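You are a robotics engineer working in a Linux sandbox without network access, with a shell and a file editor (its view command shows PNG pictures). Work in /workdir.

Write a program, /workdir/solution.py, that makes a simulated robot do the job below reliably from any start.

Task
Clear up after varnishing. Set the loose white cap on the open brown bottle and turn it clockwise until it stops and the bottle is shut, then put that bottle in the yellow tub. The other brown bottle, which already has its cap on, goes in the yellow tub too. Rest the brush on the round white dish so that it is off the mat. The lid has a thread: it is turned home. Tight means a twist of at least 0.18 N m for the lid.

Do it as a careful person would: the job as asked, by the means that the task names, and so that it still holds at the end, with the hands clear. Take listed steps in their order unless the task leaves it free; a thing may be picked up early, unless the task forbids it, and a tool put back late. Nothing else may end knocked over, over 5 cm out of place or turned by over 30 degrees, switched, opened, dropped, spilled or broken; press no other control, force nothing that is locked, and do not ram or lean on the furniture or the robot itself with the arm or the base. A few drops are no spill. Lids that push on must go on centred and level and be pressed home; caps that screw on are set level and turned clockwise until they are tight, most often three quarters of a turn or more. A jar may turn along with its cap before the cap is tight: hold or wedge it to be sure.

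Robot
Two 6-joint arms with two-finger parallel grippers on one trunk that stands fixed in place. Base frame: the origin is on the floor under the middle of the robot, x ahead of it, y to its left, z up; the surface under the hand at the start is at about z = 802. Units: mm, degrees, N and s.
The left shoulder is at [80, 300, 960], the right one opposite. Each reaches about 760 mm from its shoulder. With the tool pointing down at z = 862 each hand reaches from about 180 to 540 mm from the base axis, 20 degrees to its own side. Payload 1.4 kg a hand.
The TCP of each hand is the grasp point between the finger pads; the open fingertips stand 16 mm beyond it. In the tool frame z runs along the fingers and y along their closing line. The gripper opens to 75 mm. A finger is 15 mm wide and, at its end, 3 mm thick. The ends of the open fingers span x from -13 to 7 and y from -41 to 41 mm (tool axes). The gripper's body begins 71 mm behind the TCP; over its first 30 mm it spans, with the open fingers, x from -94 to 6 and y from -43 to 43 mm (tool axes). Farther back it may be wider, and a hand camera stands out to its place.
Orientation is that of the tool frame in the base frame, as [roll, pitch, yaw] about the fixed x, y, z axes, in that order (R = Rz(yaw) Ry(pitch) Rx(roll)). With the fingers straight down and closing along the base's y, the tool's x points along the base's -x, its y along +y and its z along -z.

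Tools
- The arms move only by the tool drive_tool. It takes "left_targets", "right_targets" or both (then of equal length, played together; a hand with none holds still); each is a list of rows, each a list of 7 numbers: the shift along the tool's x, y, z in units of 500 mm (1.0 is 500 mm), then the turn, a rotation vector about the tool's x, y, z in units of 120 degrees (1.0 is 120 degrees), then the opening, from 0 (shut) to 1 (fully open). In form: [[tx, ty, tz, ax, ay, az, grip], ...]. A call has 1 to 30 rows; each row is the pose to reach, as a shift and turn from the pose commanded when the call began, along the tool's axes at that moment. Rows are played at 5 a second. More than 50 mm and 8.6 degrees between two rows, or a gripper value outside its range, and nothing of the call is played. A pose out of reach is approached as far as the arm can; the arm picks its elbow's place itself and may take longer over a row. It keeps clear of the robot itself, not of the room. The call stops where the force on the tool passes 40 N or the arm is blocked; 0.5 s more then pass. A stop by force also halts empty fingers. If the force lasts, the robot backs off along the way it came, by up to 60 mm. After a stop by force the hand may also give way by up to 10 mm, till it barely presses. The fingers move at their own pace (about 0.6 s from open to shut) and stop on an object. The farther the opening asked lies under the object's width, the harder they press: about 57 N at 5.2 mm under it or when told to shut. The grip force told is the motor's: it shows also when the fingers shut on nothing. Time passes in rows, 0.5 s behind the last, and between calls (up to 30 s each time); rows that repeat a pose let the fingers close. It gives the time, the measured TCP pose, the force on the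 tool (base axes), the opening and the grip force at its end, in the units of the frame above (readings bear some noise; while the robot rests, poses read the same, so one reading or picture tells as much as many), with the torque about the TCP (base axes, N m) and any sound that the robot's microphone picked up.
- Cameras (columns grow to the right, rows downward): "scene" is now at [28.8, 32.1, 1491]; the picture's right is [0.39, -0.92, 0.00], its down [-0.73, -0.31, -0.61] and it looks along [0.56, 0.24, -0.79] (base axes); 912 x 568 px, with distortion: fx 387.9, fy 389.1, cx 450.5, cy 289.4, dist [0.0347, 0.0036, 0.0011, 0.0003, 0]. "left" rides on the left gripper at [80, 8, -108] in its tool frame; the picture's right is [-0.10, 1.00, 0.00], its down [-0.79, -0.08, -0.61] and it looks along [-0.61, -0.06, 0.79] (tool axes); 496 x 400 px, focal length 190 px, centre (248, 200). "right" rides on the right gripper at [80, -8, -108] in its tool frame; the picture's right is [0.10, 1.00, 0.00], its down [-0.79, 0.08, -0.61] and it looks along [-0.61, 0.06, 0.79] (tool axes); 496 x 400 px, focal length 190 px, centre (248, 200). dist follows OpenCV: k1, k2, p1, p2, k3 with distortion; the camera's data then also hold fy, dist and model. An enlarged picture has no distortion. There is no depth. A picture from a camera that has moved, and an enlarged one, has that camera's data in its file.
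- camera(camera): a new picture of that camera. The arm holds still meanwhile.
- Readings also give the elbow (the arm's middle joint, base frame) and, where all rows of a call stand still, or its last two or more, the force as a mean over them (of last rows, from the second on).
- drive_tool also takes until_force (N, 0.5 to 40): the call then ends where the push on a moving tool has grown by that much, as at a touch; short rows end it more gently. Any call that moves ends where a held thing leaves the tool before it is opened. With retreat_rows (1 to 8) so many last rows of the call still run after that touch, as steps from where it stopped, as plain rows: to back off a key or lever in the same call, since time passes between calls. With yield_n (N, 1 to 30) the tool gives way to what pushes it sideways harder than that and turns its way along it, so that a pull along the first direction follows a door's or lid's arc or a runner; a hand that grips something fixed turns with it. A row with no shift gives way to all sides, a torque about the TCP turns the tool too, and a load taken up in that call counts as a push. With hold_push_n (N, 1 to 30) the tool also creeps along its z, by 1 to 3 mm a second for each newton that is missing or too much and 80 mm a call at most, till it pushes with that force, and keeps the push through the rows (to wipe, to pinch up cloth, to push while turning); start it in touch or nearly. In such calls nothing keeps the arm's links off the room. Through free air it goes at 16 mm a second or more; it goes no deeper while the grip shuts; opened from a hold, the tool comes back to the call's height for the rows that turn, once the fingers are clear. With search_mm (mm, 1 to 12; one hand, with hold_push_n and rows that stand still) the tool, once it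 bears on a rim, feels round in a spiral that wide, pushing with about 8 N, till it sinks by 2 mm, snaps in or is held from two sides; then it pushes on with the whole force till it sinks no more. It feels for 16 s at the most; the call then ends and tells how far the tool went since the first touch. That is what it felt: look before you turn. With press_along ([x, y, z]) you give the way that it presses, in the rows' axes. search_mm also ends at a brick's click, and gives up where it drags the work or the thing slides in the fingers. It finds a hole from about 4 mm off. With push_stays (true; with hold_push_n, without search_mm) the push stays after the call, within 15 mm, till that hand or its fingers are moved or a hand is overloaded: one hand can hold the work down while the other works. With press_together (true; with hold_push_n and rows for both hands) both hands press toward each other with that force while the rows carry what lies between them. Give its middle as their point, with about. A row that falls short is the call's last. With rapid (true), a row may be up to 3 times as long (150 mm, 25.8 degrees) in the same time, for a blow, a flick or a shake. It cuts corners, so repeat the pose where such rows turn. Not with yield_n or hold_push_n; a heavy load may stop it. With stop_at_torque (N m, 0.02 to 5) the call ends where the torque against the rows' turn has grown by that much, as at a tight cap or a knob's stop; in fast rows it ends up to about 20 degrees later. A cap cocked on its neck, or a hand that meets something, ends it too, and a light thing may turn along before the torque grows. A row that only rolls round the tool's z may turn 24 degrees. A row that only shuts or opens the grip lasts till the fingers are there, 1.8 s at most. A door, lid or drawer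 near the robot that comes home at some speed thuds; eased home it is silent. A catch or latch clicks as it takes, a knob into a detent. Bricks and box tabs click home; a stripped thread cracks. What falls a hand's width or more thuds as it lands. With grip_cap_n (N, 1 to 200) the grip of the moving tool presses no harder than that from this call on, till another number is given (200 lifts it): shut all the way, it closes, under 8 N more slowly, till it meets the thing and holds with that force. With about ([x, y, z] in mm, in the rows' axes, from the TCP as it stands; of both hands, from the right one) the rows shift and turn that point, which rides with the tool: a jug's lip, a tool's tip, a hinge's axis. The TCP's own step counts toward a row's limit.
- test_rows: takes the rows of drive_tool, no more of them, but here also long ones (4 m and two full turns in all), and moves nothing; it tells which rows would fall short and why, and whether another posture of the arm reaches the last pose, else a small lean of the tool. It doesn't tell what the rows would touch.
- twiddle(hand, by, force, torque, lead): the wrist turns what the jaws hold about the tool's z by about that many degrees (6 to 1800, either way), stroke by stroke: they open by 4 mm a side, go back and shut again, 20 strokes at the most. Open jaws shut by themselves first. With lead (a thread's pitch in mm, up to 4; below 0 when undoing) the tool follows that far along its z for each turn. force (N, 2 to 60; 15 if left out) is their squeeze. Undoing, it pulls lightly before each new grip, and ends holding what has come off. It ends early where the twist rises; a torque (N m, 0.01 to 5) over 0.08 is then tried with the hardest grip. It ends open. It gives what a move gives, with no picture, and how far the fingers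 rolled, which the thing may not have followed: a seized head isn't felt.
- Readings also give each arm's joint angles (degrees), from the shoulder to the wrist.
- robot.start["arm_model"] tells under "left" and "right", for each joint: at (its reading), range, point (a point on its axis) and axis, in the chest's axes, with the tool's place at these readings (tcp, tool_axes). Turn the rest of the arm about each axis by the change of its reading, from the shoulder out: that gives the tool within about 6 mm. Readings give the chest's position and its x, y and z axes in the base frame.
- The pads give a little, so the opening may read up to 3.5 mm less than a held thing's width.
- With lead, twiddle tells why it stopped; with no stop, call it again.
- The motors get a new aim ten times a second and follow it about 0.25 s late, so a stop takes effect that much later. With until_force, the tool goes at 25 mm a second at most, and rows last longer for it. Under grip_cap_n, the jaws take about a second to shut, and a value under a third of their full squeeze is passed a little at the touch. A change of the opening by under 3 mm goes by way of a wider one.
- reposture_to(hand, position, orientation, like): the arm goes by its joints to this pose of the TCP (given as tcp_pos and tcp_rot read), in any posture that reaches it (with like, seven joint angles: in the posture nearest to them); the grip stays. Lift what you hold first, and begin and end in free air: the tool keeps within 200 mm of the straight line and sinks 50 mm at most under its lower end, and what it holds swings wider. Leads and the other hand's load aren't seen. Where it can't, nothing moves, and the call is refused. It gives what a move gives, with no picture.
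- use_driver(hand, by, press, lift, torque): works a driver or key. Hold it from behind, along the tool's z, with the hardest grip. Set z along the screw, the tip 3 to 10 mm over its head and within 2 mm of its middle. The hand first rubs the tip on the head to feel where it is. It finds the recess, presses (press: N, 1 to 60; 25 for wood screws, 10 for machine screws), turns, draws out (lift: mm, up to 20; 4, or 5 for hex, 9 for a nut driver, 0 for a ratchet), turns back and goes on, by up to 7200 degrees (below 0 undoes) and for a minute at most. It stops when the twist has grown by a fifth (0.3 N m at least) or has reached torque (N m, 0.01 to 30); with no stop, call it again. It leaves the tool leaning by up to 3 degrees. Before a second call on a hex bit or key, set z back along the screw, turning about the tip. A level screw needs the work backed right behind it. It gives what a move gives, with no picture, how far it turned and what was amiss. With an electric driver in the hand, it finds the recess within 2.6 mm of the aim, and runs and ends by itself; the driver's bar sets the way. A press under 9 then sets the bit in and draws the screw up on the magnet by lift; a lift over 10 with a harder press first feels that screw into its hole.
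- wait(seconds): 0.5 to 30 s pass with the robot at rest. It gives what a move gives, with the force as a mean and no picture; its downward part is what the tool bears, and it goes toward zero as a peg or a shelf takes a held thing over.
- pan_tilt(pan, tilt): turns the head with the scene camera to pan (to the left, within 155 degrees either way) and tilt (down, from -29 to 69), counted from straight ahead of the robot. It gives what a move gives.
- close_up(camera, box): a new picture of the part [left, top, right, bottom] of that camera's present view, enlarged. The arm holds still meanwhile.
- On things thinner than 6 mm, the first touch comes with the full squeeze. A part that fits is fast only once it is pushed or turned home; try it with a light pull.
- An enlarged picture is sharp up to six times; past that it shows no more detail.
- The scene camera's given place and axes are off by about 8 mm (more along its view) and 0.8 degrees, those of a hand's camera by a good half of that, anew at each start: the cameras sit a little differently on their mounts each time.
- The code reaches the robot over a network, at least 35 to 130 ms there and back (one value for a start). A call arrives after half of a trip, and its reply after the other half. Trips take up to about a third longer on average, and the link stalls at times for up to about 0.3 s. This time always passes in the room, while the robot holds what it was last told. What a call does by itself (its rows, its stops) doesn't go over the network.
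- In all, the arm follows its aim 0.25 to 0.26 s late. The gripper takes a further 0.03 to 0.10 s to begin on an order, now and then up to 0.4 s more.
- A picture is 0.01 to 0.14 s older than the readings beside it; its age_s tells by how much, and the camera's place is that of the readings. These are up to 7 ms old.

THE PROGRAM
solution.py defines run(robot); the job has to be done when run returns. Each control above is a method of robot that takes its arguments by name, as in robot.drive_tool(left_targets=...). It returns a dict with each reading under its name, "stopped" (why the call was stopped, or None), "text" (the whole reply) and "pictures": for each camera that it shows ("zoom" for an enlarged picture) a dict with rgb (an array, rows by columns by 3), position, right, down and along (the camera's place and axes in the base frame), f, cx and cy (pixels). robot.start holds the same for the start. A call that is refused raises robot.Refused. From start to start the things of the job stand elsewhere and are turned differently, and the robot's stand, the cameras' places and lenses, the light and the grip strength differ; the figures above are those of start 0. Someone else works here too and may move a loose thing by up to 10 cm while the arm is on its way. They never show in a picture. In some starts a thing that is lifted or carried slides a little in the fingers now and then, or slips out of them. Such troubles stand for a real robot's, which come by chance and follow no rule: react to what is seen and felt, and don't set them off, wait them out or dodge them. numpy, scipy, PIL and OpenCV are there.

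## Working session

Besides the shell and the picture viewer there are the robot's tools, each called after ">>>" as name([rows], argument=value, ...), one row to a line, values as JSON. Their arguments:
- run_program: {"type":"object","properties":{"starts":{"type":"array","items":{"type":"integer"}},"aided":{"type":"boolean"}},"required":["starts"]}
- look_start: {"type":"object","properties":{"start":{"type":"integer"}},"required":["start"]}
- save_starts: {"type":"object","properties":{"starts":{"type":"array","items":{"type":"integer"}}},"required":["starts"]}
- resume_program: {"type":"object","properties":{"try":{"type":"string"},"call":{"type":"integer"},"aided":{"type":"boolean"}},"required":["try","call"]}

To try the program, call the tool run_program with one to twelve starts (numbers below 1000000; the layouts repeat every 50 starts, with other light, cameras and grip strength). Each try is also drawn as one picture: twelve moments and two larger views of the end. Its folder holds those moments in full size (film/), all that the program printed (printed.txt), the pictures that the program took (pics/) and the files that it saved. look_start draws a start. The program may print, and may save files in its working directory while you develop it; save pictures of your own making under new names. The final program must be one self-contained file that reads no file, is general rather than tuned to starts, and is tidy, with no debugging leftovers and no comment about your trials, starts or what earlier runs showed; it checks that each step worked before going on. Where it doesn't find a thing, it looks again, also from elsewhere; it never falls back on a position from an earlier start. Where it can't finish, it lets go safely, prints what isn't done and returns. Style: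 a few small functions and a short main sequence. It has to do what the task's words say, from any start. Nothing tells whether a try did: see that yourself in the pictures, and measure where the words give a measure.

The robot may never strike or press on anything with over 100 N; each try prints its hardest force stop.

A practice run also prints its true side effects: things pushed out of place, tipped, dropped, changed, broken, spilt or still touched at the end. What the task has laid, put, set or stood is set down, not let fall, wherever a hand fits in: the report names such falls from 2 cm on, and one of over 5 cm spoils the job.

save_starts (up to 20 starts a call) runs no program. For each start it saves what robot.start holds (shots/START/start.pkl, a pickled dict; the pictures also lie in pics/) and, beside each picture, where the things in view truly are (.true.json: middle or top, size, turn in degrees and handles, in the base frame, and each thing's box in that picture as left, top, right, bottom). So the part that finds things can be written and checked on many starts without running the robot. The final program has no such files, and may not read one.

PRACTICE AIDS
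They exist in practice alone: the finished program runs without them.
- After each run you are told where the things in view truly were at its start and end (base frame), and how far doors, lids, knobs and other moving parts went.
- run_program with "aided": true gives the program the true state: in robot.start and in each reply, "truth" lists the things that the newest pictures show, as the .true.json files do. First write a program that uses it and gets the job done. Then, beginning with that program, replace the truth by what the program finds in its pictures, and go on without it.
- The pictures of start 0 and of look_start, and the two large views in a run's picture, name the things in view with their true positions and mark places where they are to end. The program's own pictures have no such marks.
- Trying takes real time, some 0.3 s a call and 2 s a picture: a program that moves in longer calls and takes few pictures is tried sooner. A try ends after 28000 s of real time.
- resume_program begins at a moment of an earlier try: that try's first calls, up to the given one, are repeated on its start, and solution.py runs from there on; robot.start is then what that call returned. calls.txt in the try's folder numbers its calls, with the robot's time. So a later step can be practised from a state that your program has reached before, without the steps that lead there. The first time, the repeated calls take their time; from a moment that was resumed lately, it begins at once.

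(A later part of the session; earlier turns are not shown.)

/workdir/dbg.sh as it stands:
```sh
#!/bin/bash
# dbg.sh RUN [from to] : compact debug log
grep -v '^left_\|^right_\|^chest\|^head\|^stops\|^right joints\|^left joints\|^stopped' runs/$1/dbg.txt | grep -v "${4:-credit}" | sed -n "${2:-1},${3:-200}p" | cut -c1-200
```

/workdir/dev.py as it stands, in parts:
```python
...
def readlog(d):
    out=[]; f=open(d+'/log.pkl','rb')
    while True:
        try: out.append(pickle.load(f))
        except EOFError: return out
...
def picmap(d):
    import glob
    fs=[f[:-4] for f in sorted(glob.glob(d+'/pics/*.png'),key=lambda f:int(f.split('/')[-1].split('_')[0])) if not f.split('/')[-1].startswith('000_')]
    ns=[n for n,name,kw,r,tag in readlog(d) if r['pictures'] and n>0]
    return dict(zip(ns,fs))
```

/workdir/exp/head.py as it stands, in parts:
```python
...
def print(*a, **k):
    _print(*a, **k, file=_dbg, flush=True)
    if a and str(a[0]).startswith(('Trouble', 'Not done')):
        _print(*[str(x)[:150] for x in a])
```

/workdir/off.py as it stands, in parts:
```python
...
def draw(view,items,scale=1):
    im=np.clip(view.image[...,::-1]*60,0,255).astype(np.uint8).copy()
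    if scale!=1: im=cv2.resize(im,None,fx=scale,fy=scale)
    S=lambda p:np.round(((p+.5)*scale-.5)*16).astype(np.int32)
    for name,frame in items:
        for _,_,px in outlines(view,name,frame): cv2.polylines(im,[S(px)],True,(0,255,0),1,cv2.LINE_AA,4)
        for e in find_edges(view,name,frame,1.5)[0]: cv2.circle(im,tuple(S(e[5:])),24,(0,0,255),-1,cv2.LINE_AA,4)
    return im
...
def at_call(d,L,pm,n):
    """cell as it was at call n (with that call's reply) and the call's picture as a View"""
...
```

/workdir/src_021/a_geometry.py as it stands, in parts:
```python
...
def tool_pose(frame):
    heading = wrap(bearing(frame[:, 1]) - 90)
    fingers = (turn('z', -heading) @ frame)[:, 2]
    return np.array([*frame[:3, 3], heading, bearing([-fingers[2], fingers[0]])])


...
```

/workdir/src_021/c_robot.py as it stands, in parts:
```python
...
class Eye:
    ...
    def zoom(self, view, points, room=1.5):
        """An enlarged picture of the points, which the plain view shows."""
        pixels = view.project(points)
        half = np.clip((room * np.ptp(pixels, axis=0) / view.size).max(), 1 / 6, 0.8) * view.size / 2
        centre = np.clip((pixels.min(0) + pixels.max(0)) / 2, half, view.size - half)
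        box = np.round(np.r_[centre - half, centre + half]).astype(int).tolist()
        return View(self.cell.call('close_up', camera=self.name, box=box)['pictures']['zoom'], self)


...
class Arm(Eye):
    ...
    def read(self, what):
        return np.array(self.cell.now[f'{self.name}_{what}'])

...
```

View /workdir/runs/021_start15/film.png

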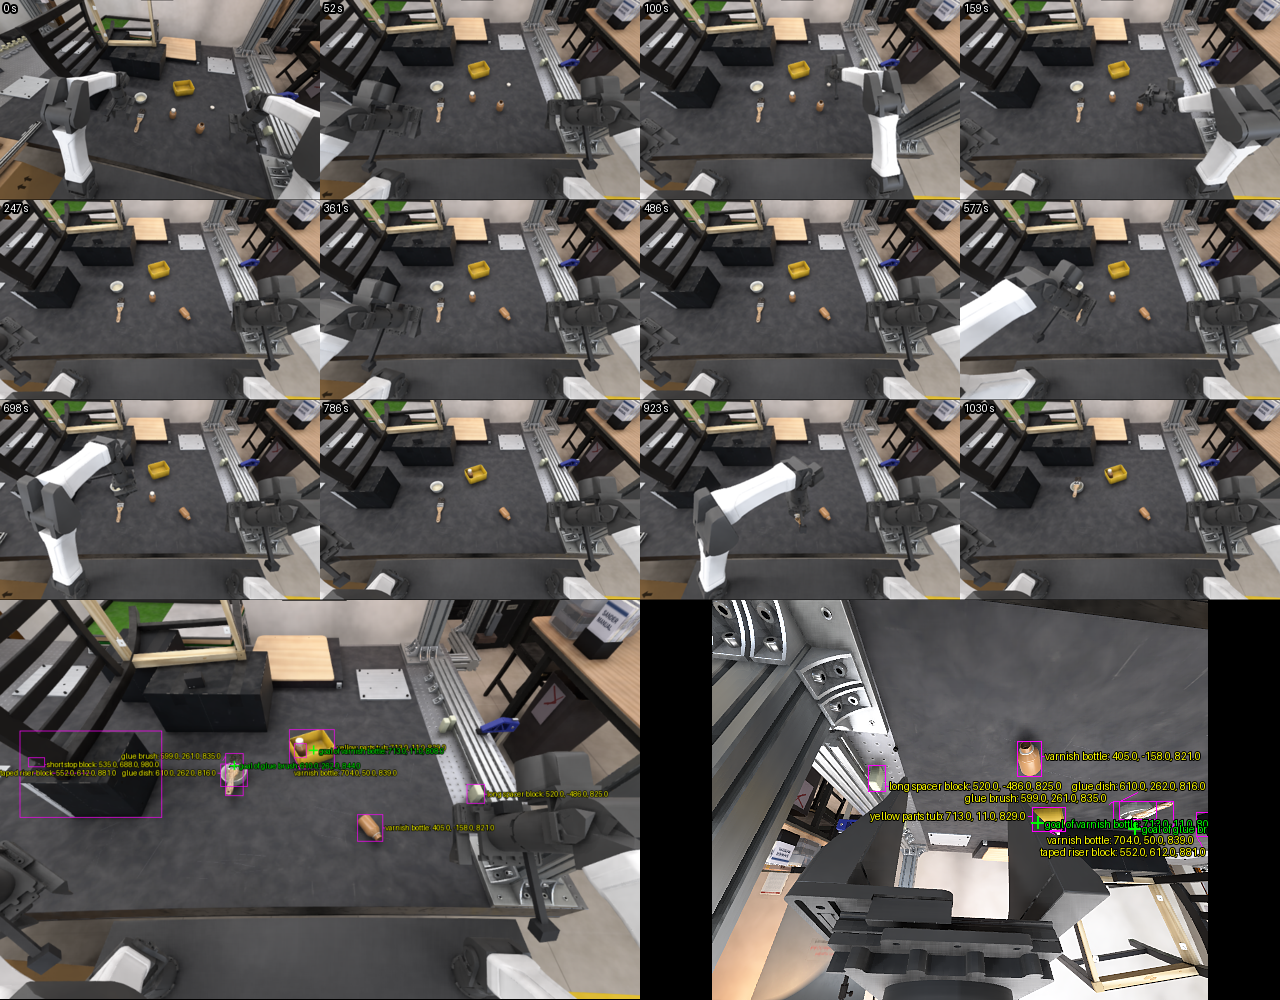

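```bash
cd /workdir && ./dbg.sh 021_start15 1 60 XXX | grep -n 'cap' | head -30; ./dbg.sh 021_start14 1 400 | grep -v 'stock\|STATE\|unseen\|learned' | head -90; cat > t43.py <<'E'
exec(open('off.py').read())
# t43 RUN name a b : draw every picture between calls a..b with the believed thing
d='runs/'+sys.argv[1]; name=sys.argv[2]; L=dev.readlog(d); pm=dev.picmap(d)
ims=[]
for n in range(int(sys.argv[3]),int(sys.argv[4])+1):
    nm,kw=L[n][1:3]
    if nm in('camera','close_up'):
        cell,view=at_call(d,L,pm,n)
        after=L[n+1][4]['things'].get(name)
        print(n,nm,kw,None if after is None else after[:3,3])
        im=draw(view,[(name,after)] if after is not None else [])
        im=cv2.resize(im,(496,400)) if im.shape[0]==400 else np.pad(cv2.resize(im,(496,309)),((0,91),(0,0),(0,0)))
        cv2.putText(im,str(n),(5,20),0,.7,(0,255,255),2); ims.append(im)
ims+=[ims[0]*0]*(-len(ims)%3)
cv2.imwrite('v/a.png',np.vstack([np.hstack(ims[i:i+3]) for i in range(0,len(ims),3)]))
E
python3 t43.py 021_start15 cap 53 66
```

```text
6:      scene cap credit 0 score 0.50 z -0.3 [ 629.   -202.24]
7:      scene cap credit 0 score 0.21 z -1.5 [ 210.62 -457.82]
9:      left cap credit 0 score 0.52 z 2.1 [ 438.05 -619.18]
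10:      left cap credit 0 score 0.46 z -0.2 [ 634.94 -209.43]
12:      left cap credit 0 score 0.40 z 3.3 [ 372.21 -468.31]
13:      left cap credit 0 score 0.94 z -1.2 [ 640.   -210.01]
33:      scene cap credit 0.2 score 0.70 z -0.5 [ 644.72 -208.57]
34:      scene cap credit 0 score 0.50 z -0.7 [ 644.71 -208.61]
35:   stock cap moved 9.8 [ 653.14 -211.    801.  ]
38:      right cap credit 0.2 score 0.86 z -2.9 [ 641.79 -211.87]
39:   right sees cap at [ 644.47 -211.78  798.04] was [ 653.14 -211.    801.  ]
40:      right cap credit 0.2 score 0.59 z 0.8 [ 645.99 -207.61]
41:      right cap credit 0 score 0.27 z 0.8 [ 1413.19 -1199.47]
42:      right cap credit 0 score 0.40 z -2.4 [ 639.08 -208.24]
43:      scene cap credit 0.2 score 0.70 z -0.5 [ 653.  -211.7]
44:      scene cap credit 0 score 0.66 z -4.7 [ 648.23 -209.42]
45:      scene cap credit 0 score 0.15 z 2.7 [ 597.62 -556.83]
46:   scene sees cap at [ 655.74 -211.94  798.04] was [ 644.47 -211.78  798.04]
48:at cap     t106.2 pose [ 650.34 -211.52  816.07   -0.08   44.06] lag [ 0.12  0.44  0.24 -0.08  0.04 -0.17] F [-1.2 -0.5  0.3] M [ 0.04 -0.03 -0.03] gap 49.8  
49:Trouble: the fingers missed the cap
   no fingertips
[ 0.    0.22 -0.48  3.36 -0.88  0.66  0.07 -0.03  0.17 -4.03 -3.45 -4.21 -0.21 -0.33 -0.17]
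[ 1.13 -0.35 -0.16 -0.17  0.36 -0.71  0.37 -0.01  0.11  1.79  1.86  1.02  0.51 -0.47  0.04]
right limit -315.0
   right sees cap at [ 581.02 -237.36  799.13] was [ 579.23 -231.12  801.  ]
   right sees cap at [ 590.83 -242.85  802.66] was [ 581.02 -237.36  799.13]
   settled 2 [ 0.2   0.99  0.59 -0.06  0.07]
at cap     t107.1 pose [ 587.62 -238.46  820.44  -45.06   37.07] lag [ 0.01 -0.01 -0.43 -0.12 -0.09 -0.18] F [-0.9 -0.9 -0.4] M [0.   0.   0.03] gap 50.0  
Trouble: the fingers missed the cap
   at call 66 clock: 108.5
   right sees cap at [ 579.41 -235.7   798.31] was [ 576.3  -229.04  802.66]
   right sees cap at [ 580.01 -234.37  798.62] was [ 579.41 -235.7   798.31]
   settled 9 [-0.53 -0.12  1.71  0.13  0.3 ]
at cap     t141.9 pose [ 576.92 -231.92  817.94  -44.87   30.3 ] lag [-0.17  1.39 -1.15 -0.03 -0.54  0.14] F [-3.2  0.   1.1] M [-0.08  0.08 -0.04] gap 50.2  
lifted     t146.0 pose [ 578.75 -229.83  916.1   -44.67   30.29] lag [ 0.07  0.64 -0.83  0.62  0.11  0.09] F [-13.7  -3.1  -3.2] M [ 0.   -0.09  0.02] gap 24.2  
   right sees open bottle at [ 471.6  -211.38  799.73] was [ 470.64 -211.4   801.04]
   right sees open bottle at [ 470.78 -210.09  799.49] was [ 471.6  -211.38  799.73]
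   load cap (array([-3.16,  0.15,  1.88, -2.29,  0.72, -0.01]), np.float64(0.8484128331352911))
   aim: bottle [ 0.31  0.55 -0.22]
   settled 2 [0.6  0.51 0.39 0.08 0.26]
   hook (0, 0) [ 2.83 -0.99 -4.18]
pressed    t172.7 pose [ 472.92 -210.52  887.4    15.11   31.22] lag [-0.25  2.49  0.57  3.8   0.02 -0.47] F [-4.3 -0.1  5.5] M [ 0.   -0.06 -0.04] gap 24.2  
turned     t183.1 pose [ 472.28 -209.88  887.82  -74.85   31.46] lag [ 0.11  2.17  0.79 -0.26 -1.94  0.2 ] F [-3.6 -2.7  5.2] M [ 0.05 -0.06  0.06] gap 24.2  
hanging    t187.4 pose [ 471.38 -212.27  921.32  -75.     31.76] lag [ 0.08 -0.54 -1.15  0.72 -0.01  0.05] F [ 0.3  0.8 -2.7] M [-0.02 -0.05 -0.02] gap 24.2  
   load capped bottle (array([ 1.41,  0.46, -1.09,  0.43, -0.99, -0.04]), np.float64(0.8275862068965517))
   settled 2 [ 0.02  0.29  0.09 -0.    0.02]
   settled 0 [-1.22  0.24 -0.53 -0.33 -0.29]
helper     t218.4 pose [ 360.11 -153.1   913.46  -95.33   84.71] lag [-0.2   0.78 -0.28 -0.48 -0.46 -0.54] F [-2.9  3.4  0.9] M [-0.04 -0.04 -0.04] gap 74.8  
   take [ 4.07 -2.76  3.57 -2.25  0.39 -0.  ]
   settled 0 [-0.41  0.32 -0.34  0.14 -0.24]
16:0.09 32:0.09 48:0.04 64:0.07 80:0.10 96:0.08 112:0.08    take [ 4.66 -2.59  2.52 -0.65  1.13 -0.  ]
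   settled 11 [-0.56  0.3   1.08  0.34 -0.05]
16:0.09 32:0.08 48:0.08 64:0.11 80:0.26 87:0.39 91:0.40 95:0.55 99:0.40    take [46.06  2.55  1.98  1.03  0.94  0.  ]
   settled 11 [-2.01  0.29 -2.69  0.2  -0.56]
Trouble: the fingers missed the capped bottle
   at call 200 clock: 305.3
   take None
   settled 4 [-0.8  -0.33 -0.05 -0.08 -0.01]
   scene sees tub at [719.68  -7.46 801.  ] was [720.42  -7.46 801.  ]
   right sees tub at [720.89  -8.14 799.72] was [719.68  -7.46 801.  ]
   settled 3 [-0.61 -0.42 -1.85  0.04 -0.27]
set        t350.2 pose [695.78 -41.84 882.37  15.6   64.71] lag [-0.14  1.31  0.14  1.46 -0.1   0.06] F [4.  1.7 3.1] M [-0.02  0.12  0.01] gap 23.3  
   left sees other bottle at [453.64   6.75 803.91] was [455.94   6.83 800.97]
   left sees other bottle at [454.93   6.24 803.26] was [453.64   6.75 803.91]
   settled 2 [ 0.69  0.08 -0.88  0.03 -0.2 ]
at other bottle t380.6 pose [446.99   6.32 874.04   0.03  64.8 ] lag [ 0.01 -0.56 -0.1  -0.23 -0.16  0.09] F [ 0.9 -2.  -1.4] M [ 0.06 -0.01  0.06] gap 50.0  
lifted     t384.3 pose [446.7    7.49 966.24  -0.18  64.36] lag [-0.12 -0.87 -0.47 -0.01 -0.29 -0.23] F [ 0.5  0.4 -3. ] M [-0.06 -0.04 -0.01] gap 24.6  
   scene sees tub at [721.85  -7.46 799.73] was [721.8   -7.47 799.73]
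   scene sees tub at [721.88  -7.44 799.74] was [721.85  -7.46 799.73]
   settled 2 [-0.98  0.03 -0.54  0.08 -0.29]
set        t398.5 pose [698.85  27.91 874.27 -29.84  64.51] lag [ 0.03  1.2   0.22  1.54 -0.13  0.05] F [ 4.5 -2.3  2. ] M [0.06 0.07 0.  ] gap 24.6  
   scene sees brush at [384.12 174.11 801.04] was [384.19 174.14 801.03]
   scene sees brush at [384.18 174.14 801.05] was [384.12 174.11 801.04]
   settled 11 [-340.61  289.67   57.29   58.62  -21.93]
Trouble: the left arm does not get where it should
   at call 312 clock: 475.4
   scene sees brush at [384.14 174.16 801.06] was [384.15 174.13 801.05]
Trouble: the left arm was stopped: stopped in row 11 (left hand): the force on the tool passed its limit at 40 N (the readings are from after the stop); the commanded pose is now the measured one
   at call 339 clock: 552.5
   scene sees brush at [384.11 174.15 801.08] was [384.17 174.13 801.07]
   scene sees brush at [388.89 108.29 801.01] was [384.11 174.15 801.08]
   scene sees brush at [388.99 108.37 801.  ] was [384.11 174.15 801.08]
   scene sees brush at [388.99 108.41 801.  ] was [388.99 108.37 801.  ]
   left sees brush at [393.83 111.99 801.53] was [388.99 108.41 801.  ]
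   settled 1 [ 0.92  0.01  0.43 -0.    0.48]
at brush   t600.9 pose [445.45 116.04 818.46   7.81  44.48] lag [-0.15  0.92 -0.55  0.97  0.11 -0.12] F [-2.8  1.4  1.8] M [0.02 0.06 0.02] gap 45.3  ['stops so far: 1, the hardest at 40 N']
lifted     t604.8 pose [444.28 119.91 914.94   7.98  44.4 ] lag [ 0.03 -0.25 -1.    0.71 -0.03 -0.3 ] F [-0.1  0.  -2.8] M [-0.05 -0.1  -0.06] gap 21.7  ['stops so far: 1, the hardest at 40 N']
   scene sees dish at [562.53 356.35 801.  ] was [562.64 356.47 801.  ]
   scene sees dish at [562.64 356.48 801.01] was [562.53 356.35 801.  ]
   settled 2 [-0.79 -0.01 -0.67 -0.01  0.14]
set        t624.5 pose [628.76 373.9  844.62  14.99  43.74] lag [ 0.    1.14  0.1   0.48 -0.23  0.27] F [-2.9 -0.1  0.9] M [-0.02 -0.05  0.01] gap 21.7  ['stops so far: 1, the hardest at 40 N']
53 close_up {'camera': 'scene', 'box': [461, 193, 613, 288]} [ 653.14 -211.    801.  ]
57 camera {'camera': 'right'} [ 653.14 -211.    801.  ]
58 close_up {'camera': 'right', 'box': [216, 10, 304, 80]} [ 644.47 -211.78  798.04]
60 camera {'camera': 'right'} [ 644.47 -211.78  798.04]
61 close_up {'camera': 'right', 'box': [213, 119, 295, 186]} [ 644.47 -211.78  798.04]
62 close_up {'camera': 'right', 'box': [0, 166, 83, 232]} [ 644.47 -211.78  798.04]
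63 close_up {'camera': 'right', 'box': [212, 119, 295, 185]} [ 644.47 -211.78  798.04]
64 camera {'camera': 'scene'} [ 644.47 -211.78  798.04]
65 close_up {'camera': 'scene', 'box': [462, 192, 614, 286]} [ 644.47 -211.78  798.04]
66 close_up {'camera': 'scene', 'box': [461, 192, 613, 287]} [ 644.47 -211.78  798.04]
```

View /workdir/v/a.png

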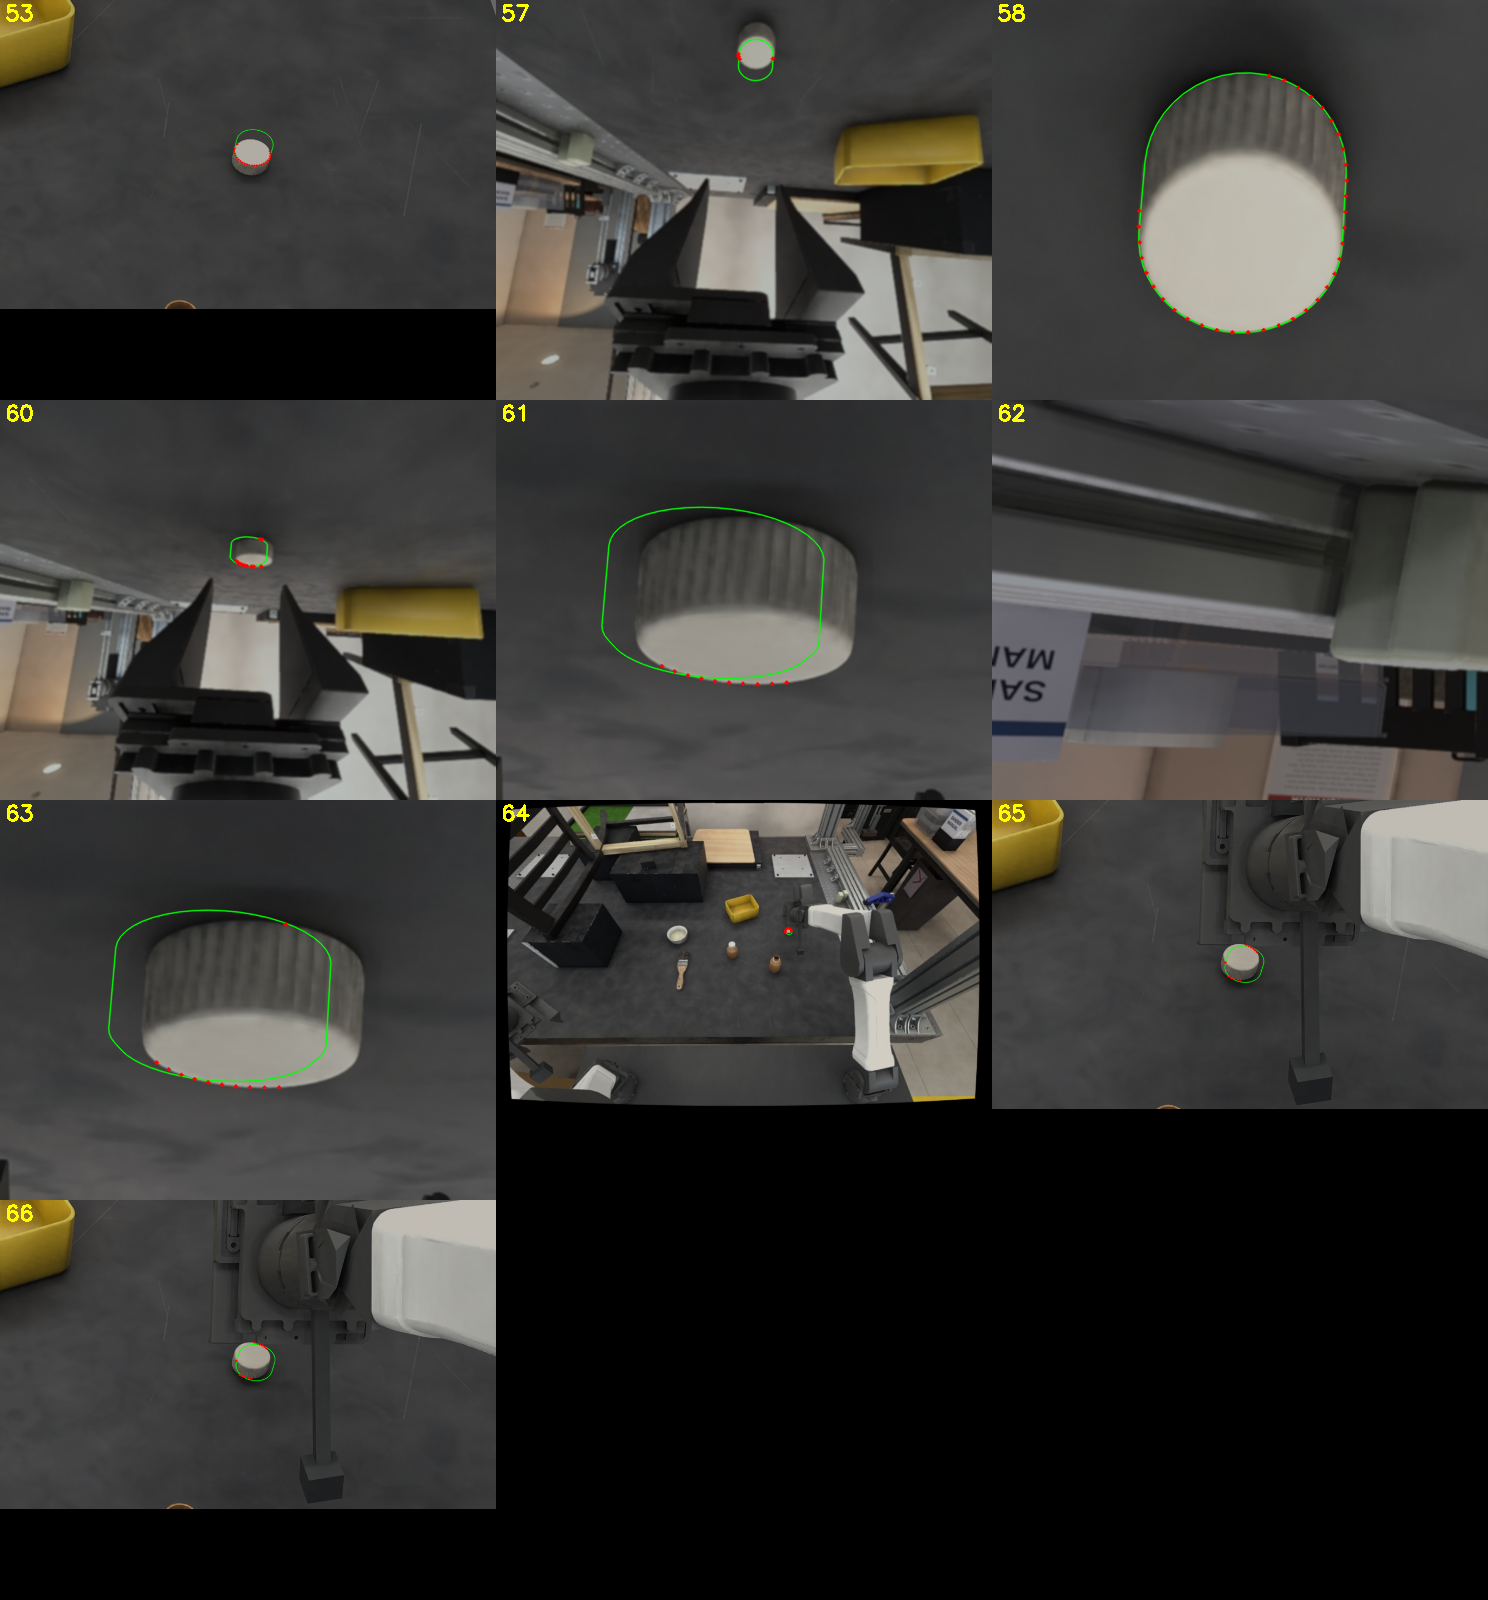

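```bash
cd /workdir && cat > t44.py <<'E'
exec(open('off.py').read())
# t44 RUN side a b : joints per call
d='runs/'+sys.argv[1]; side=sys.argv[2]; L=dev.readlog(d)
for n in range(int(sys.argv[3]),int(sys.argv[4])+1):
    _,nm,kw,r,tag=L[n]
    if side+'_targets' in kw or nm=='reposture_to':
        print(n,len(kw.get(side+'_targets',[])),'t',r['clock'],'pose',tool_pose(L[n+1][4]['arms'][side][0]),'q',np.array(r[side+'_joint angles']),'F',r[side+'_wrist_force'],[l[:150] for l in r['text'].split('\n') if not l.startswith(('left','right','chest','head','clock','stops so'))])
E
python3 t44.py 021_start14 left 280 342; ./dbg.sh 021_start39 | grep -B12 -A12 Trouble
```

```text
281 5 t 417.3 pose [158.8  448.88 970.46  55.54  24.94] q [-59.8 -35.6   0.  132.3  54.7  83.6  -2.4] F [0.4, -0.5, -3.1] []
282 2 t 418.6 pose [159.09 449.29 971.18  55.45  24.84] q [-59.6 -35.4   0.  132.   54.8  83.7  -2.4] F [0.3, -0.2, -2.5] []
283 17 t 420.2 pose [168.74 441.81 948.23  51.23  26.13] q [-56.  -37.3   0.  138.2  49.2  83.3  -2.8] F [0.7, 1.5, 1.8] []
284 17 t 421.4 pose [171.75 439.6  947.93  50.23  26.13] q [-54.8 -37.3   0.  138.4  49.1  83.4  -2.6] F [0.3, 0.9, 1.7] []
288 23 t 426.9 pose [ -98.36  472.07 1010.35   83.8    17.22] q [-129.8  -16.7    0.   111.5   65.2   80.7  -45.9] F [1.7, -1.4, -2.5] []
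289 23 t 432.1 pose [-62.44 474.95 960.86  77.71  18.34] q [-124.1  -21.     0.   125.5   56.5   78.   -45.7] F [-1.0, 1.2, 1.0] []
290 23 t 435.6 pose [ 91.85 467.39 900.72  55.37  25.53] q [-82.6 -37.3   0.  148.6  41.6  77.9 -25.3] F [-1.0, 5.1, 2.9] []
294 25 t 441.6 pose [-79.92 514.09 941.26  72.62  18.86] q [-121.7  -12.7    0.   124.3   48.    78.3  -48.6] F [1.5, -2.4, -2.1] []
295 25 t 447.1 pose [-225.79  471.38 1004.22   89.03   16.25] q [-145.3    1.     0.    98.3   58.3   81.8  -56.9] F [2.8, -1.8, -3.6] []
296 25 t 449.3 pose [-237.55  462.37 1012.98   91.28   16.3 ] q [-147.6    2.1    0.    95.3   59.9   82.1  -57. ] F [3.4, -1.2, -2.7] []
297 25 t 450.7 pose [-239.32  461.45 1013.     91.32   15.9 ] q [-147.6    2.3    0.    95.1   59.8   82.5  -57. ] F [-0.9, 1.4, 0.0] []
298 25 t 456.2 pose [-133.79  509.94  947.45   76.65   16.28] q [-130.    -5.3    0.   116.5   49.9   79.8  -53.3] F [-2.2, 2.2, 1.5] []
299 25 t 461.8 pose [ -3.89 502.57 898.44  63.77  18.81] q [-107.9  -18.1    0.   137.8   41.9   76.9  -42.9] F [-1.5, 0.7, 0.4] []
300 25 t 466.3 pose [ 98.32 456.87 875.77  51.65  22.07] q [-78.9 -34.3   0.  152.5  38.1  78.9 -25.6] F [-2.6, 4.9, 3.2] []
301 1 t 467.1 pose [ 99.03 456.72 875.46  51.49  22.07] q [-78.5 -34.3   0.  152.6  38.1  79.  -25.5] F [-3.6, 4.4, 3.8] []
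302 1 t 467.8 pose [ 99.03 456.72 875.46  51.49  22.07] q [-78.5 -34.3   0.  152.6  38.1  79.  -25.5] F [-3.8, 4.4, 4.7] []
303 1 t 468.6 pose [ 99.04 456.72 875.46  51.39  22.07] q [-78.5 -34.3   0.  152.6  38.1  79.  -25.5] F [-3.2, 5.0, 5.0] []
304 1 t 469.3 pose [ 99.04 456.72 875.46  51.39  22.07] q [-78.5 -34.3   0.  152.6  38.   79.  -25.5] F [-3.4, 4.7, 4.2] []
305 1 t 470.1 pose [ 99.04 456.72 875.46  51.39  22.07] q [-78.5 -34.3   0.  152.6  38.   79.  -25.5] F [-3.5, 3.9, 4.1] []
306 1 t 470.9 pose [ 99.04 456.72 875.46  51.39  22.07] q [-78.5 -34.3   0.  152.6  38.   79.  -25.5] F [-4.1, 3.7, 4.1] []
307 1 t 471.6 pose [ 99.04 456.72 875.46  51.39  22.07] q [-78.5 -34.3   0.  152.6  38.   79.  -25.5] F [-3.8, 4.3, 4.7] []
308 1 t 472.4 pose [ 99.04 456.72 875.36  51.39  22.07] q [-78.5 -34.3   0.  152.6  38.   79.  -25.5] F [-3.1, 4.5, 4.7] []
309 1 t 473.1 pose [ 99.13 456.73 875.36  51.39  22.07] q [-78.5 -34.3   0.  152.6  38.   79.  -25.5] F [-3.7, 4.1, 4.3] []
310 1 t 473.9 pose [ 99.13 456.73 875.36  51.39  22.07] q [-78.5 -34.3   0.  152.6  38.   79.  -25.5] F [-2.7, 4.7, 4.0] []
311 1 t 474.6 pose [ 99.13 456.73 875.36  51.39  22.07] q [-78.5 -34.3   0.  152.6  38.   79.  -25.5] F [-4.5, 3.9, 4.0] []
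312 1 t 475.4 pose [ 99.13 456.73 875.36  51.39  22.07] q [-78.5 -34.3   0.  152.6  38.   79.  -25.5] F [-3.1, 4.9, 3.6] []
314 2 t 477.7 pose [ 97.55 461.56 876.28  52.6   22.64] q [-78.6 -34.4   0.  152.6  37.   79.8 -24.8] F [-0.8, 4.8, 3.5] []
315 22 t 482.6 pose [-203.54  501.26  987.01   81.48   12.42] q [-136.8    1.2    0.   102.2   55.1   86.1  -56.4] F [2.8, -2.2, -1.8] []
316 22 t 485.0 pose [-262.17  455.34 1027.79   91.59   11.57] q [-147.6    5.8    0.    88.6   62.2   88.2  -57.6] F [2.9, -0.7, -1.7] []
317 26 t 487.2 pose [-307.38  469.23 1081.92   95.63    9.31] q [-147.5   20.4    0.    58.3   76.9   93.1  -54.2] F [4.1, -2.7, -3.3] []
318 26 t 492.9 pose [ 97.67 692.43 928.08  11.58  -7.76] q [-74.9  34.9   0.   72.   73.3  95.8 -63.4] F [0.4, 0.3, 1.5] []
319 26 t 498.7 pose [193.25 465.3  900.85  15.51   2.94] q [-45.3  -4.8   0.  127.   51.7  87.3 -29.9] F [2.9, 1.5, -0.1] []
320 26 t 504.4 pose [-45.53 512.88 967.23 106.71  26.99] q [-101.1  -23.     0.   129.    44.3  108.4   -3.4] F [0.6, -0.1, -2.1] []
321 24 t 509.9 pose [-96.35 557.83 942.08 102.74  28.51] q [-110.6  -11.7    0.   127.9   29.   102.2  -16.4] F [1.0, -3.9, -1.6] []
322 24 t 515.2 pose [180.41 460.85 869.43  24.82   8.84] q [-47.9 -10.8   0.  139.4  38.4  88.1 -23.4] F [2.2, 2.5, -1.1] []
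323 24 t 520.6 pose [-44.22 514.12 971.6  106.89  27.51] q [-100.6  -23.3    0.   128.3   44.9  108.8   -3.1] F [1.1, -0.8, -2.1] []
330 24 t 526.9 pose [-97.16 559.05 949.   103.69  29.69] q [-110.7  -12.5    0.   127.3   29.4  102.2  -15.9] F [0.5, -0.2, -1.3] []
331 24 t 532.2 pose [181.58 461.84 872.34  25.05   9.13] q [-47.9 -11.    0.  138.9  38.8  88.  -23.2] F [1.3, 2.2, -0.6] []
332 24 t 537.6 pose [-44.05 513.33 971.15 107.08  27.58] q [-100.4  -23.4    0.   128.6   44.8  109.2   -2.8] F [0.4, -0.2, -2.3] []
333 2 t 538.8 pose [-44.14 513.43 971.33 107.22  27.69] q [-100.4  -23.4    0.   128.6   44.8  109.3   -2.6] F [0.2, 0.6, -2.0] []
334 24 t 544.2 pose [-115.02  628.58  917.12  110.22   34.9 ] q [-108.9    3.1    0.   121.8   16.1  105.    -9.6] F [0.9, -3.2, -1.1] []
335 24 t 549.5 pose [228.88 616.07 786.    58.17  26.1 ] q [-48.2  26.4   0.  125.7   1.8 116.7  -1.3] F [-19.9, 10.5, 16.1] []
339 22 t 552.5 pose [220.57 626.35 781.94  54.45  21.89] q [-54.2  26.4   0.  123.8   3.8 106.2  -6.7] F [1.2, 2.4, 0.0] ['stopped in row 11 (left hand): the force on the tool passed its limit at 40 N (the readings are from after the stop); the commanded pose is now the me']
341 2 t 554.6 pose [211.4  631.2  787.14  56.1   22.07] q [-55.2  25.7   0.  123.6   4.6 107.5  -6.7] F [-5.0, -0.7, 4.6] []
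342 20 t 559.2 pose [210.62 631.4  911.96  56.15  21.98] q [-65.4  11.    0.  108.1  35.3  84.7  -8.5] F [1.6, -0.5, -2.3] []
   stock dish moved 0.0 [630.11 229.21 801.  ]
   stock other bottle moved 4.9 [ 772.41 -160.68  805.01]
   stock brush moved 0.0 [445.32  26.54 801.  ]
   stock capped bottle moved 0.0 [ 747.   -107.43  805.01]
   unseen []
STATE stock2 after call 251
   left sees brush at [456.37  21.11 797.53] was [445.32  26.54 801.  ]
   left sees brush at [455.78  24.29 798.37] was [456.37  21.11 797.53]
   left sees brush at [473.98  11.59 797.7 ] was [455.78  24.29 798.37]
   left sees brush at [454.53  23.49 798.28] was [455.78  24.29 798.37]
   settled 11 [-1.94  0.89  4.11 -0.37 -0.24]
at brush   t425.2 pose [428.76  34.63 819.42 -23.67  43.76] lag [ 0.24  2.54 -0.08 -1.69 -0.15 -0.32] F [-6.2  4.7 10.4] M [-0.32  0.08 -0.21] gap 61.7  
Trouble: the left arm was stopped: stopped in row 1 (left hand): the force on the tool passed its limit at 40 N (the readings are from after the stop); the commanded pose is now the measured one
   at call 282 clock: 426.1
   stock tub moved 0.1 [ 770.16 -136.15  801.02]
   stock dish moved 0.1 [630.15 229.32 801.  ]
   stock other bottle moved 0.1 [ 772.31 -160.56  805.02]
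   stock brush moved 7.2 [447.64  23.35 798.29]
   stock capped bottle moved 0.1 [ 746.99 -107.42  805.01]
   unseen []
STATE stock3 after call 293
   left sees brush at [455.36  18.59 798.56] was [447.64  23.35 798.29]
   left sees brush at [455.2   18.82 798.19] was [455.36  18.59 798.56]
   settled 11 [-2.17  0.91  4.54 -0.47 -0.37]
at brush   t473.6 pose [428.96  29.41 819.76 -22.37  43.63] lag [ 0.06  2.59  0.03 -1.99 -0.59 -1.  ] F [-5.1  5.2 10.4] M [-0.36  0.11 -0.3 ] gap 61.7  ['stops so far: 1, the hardest at 40 N']
```

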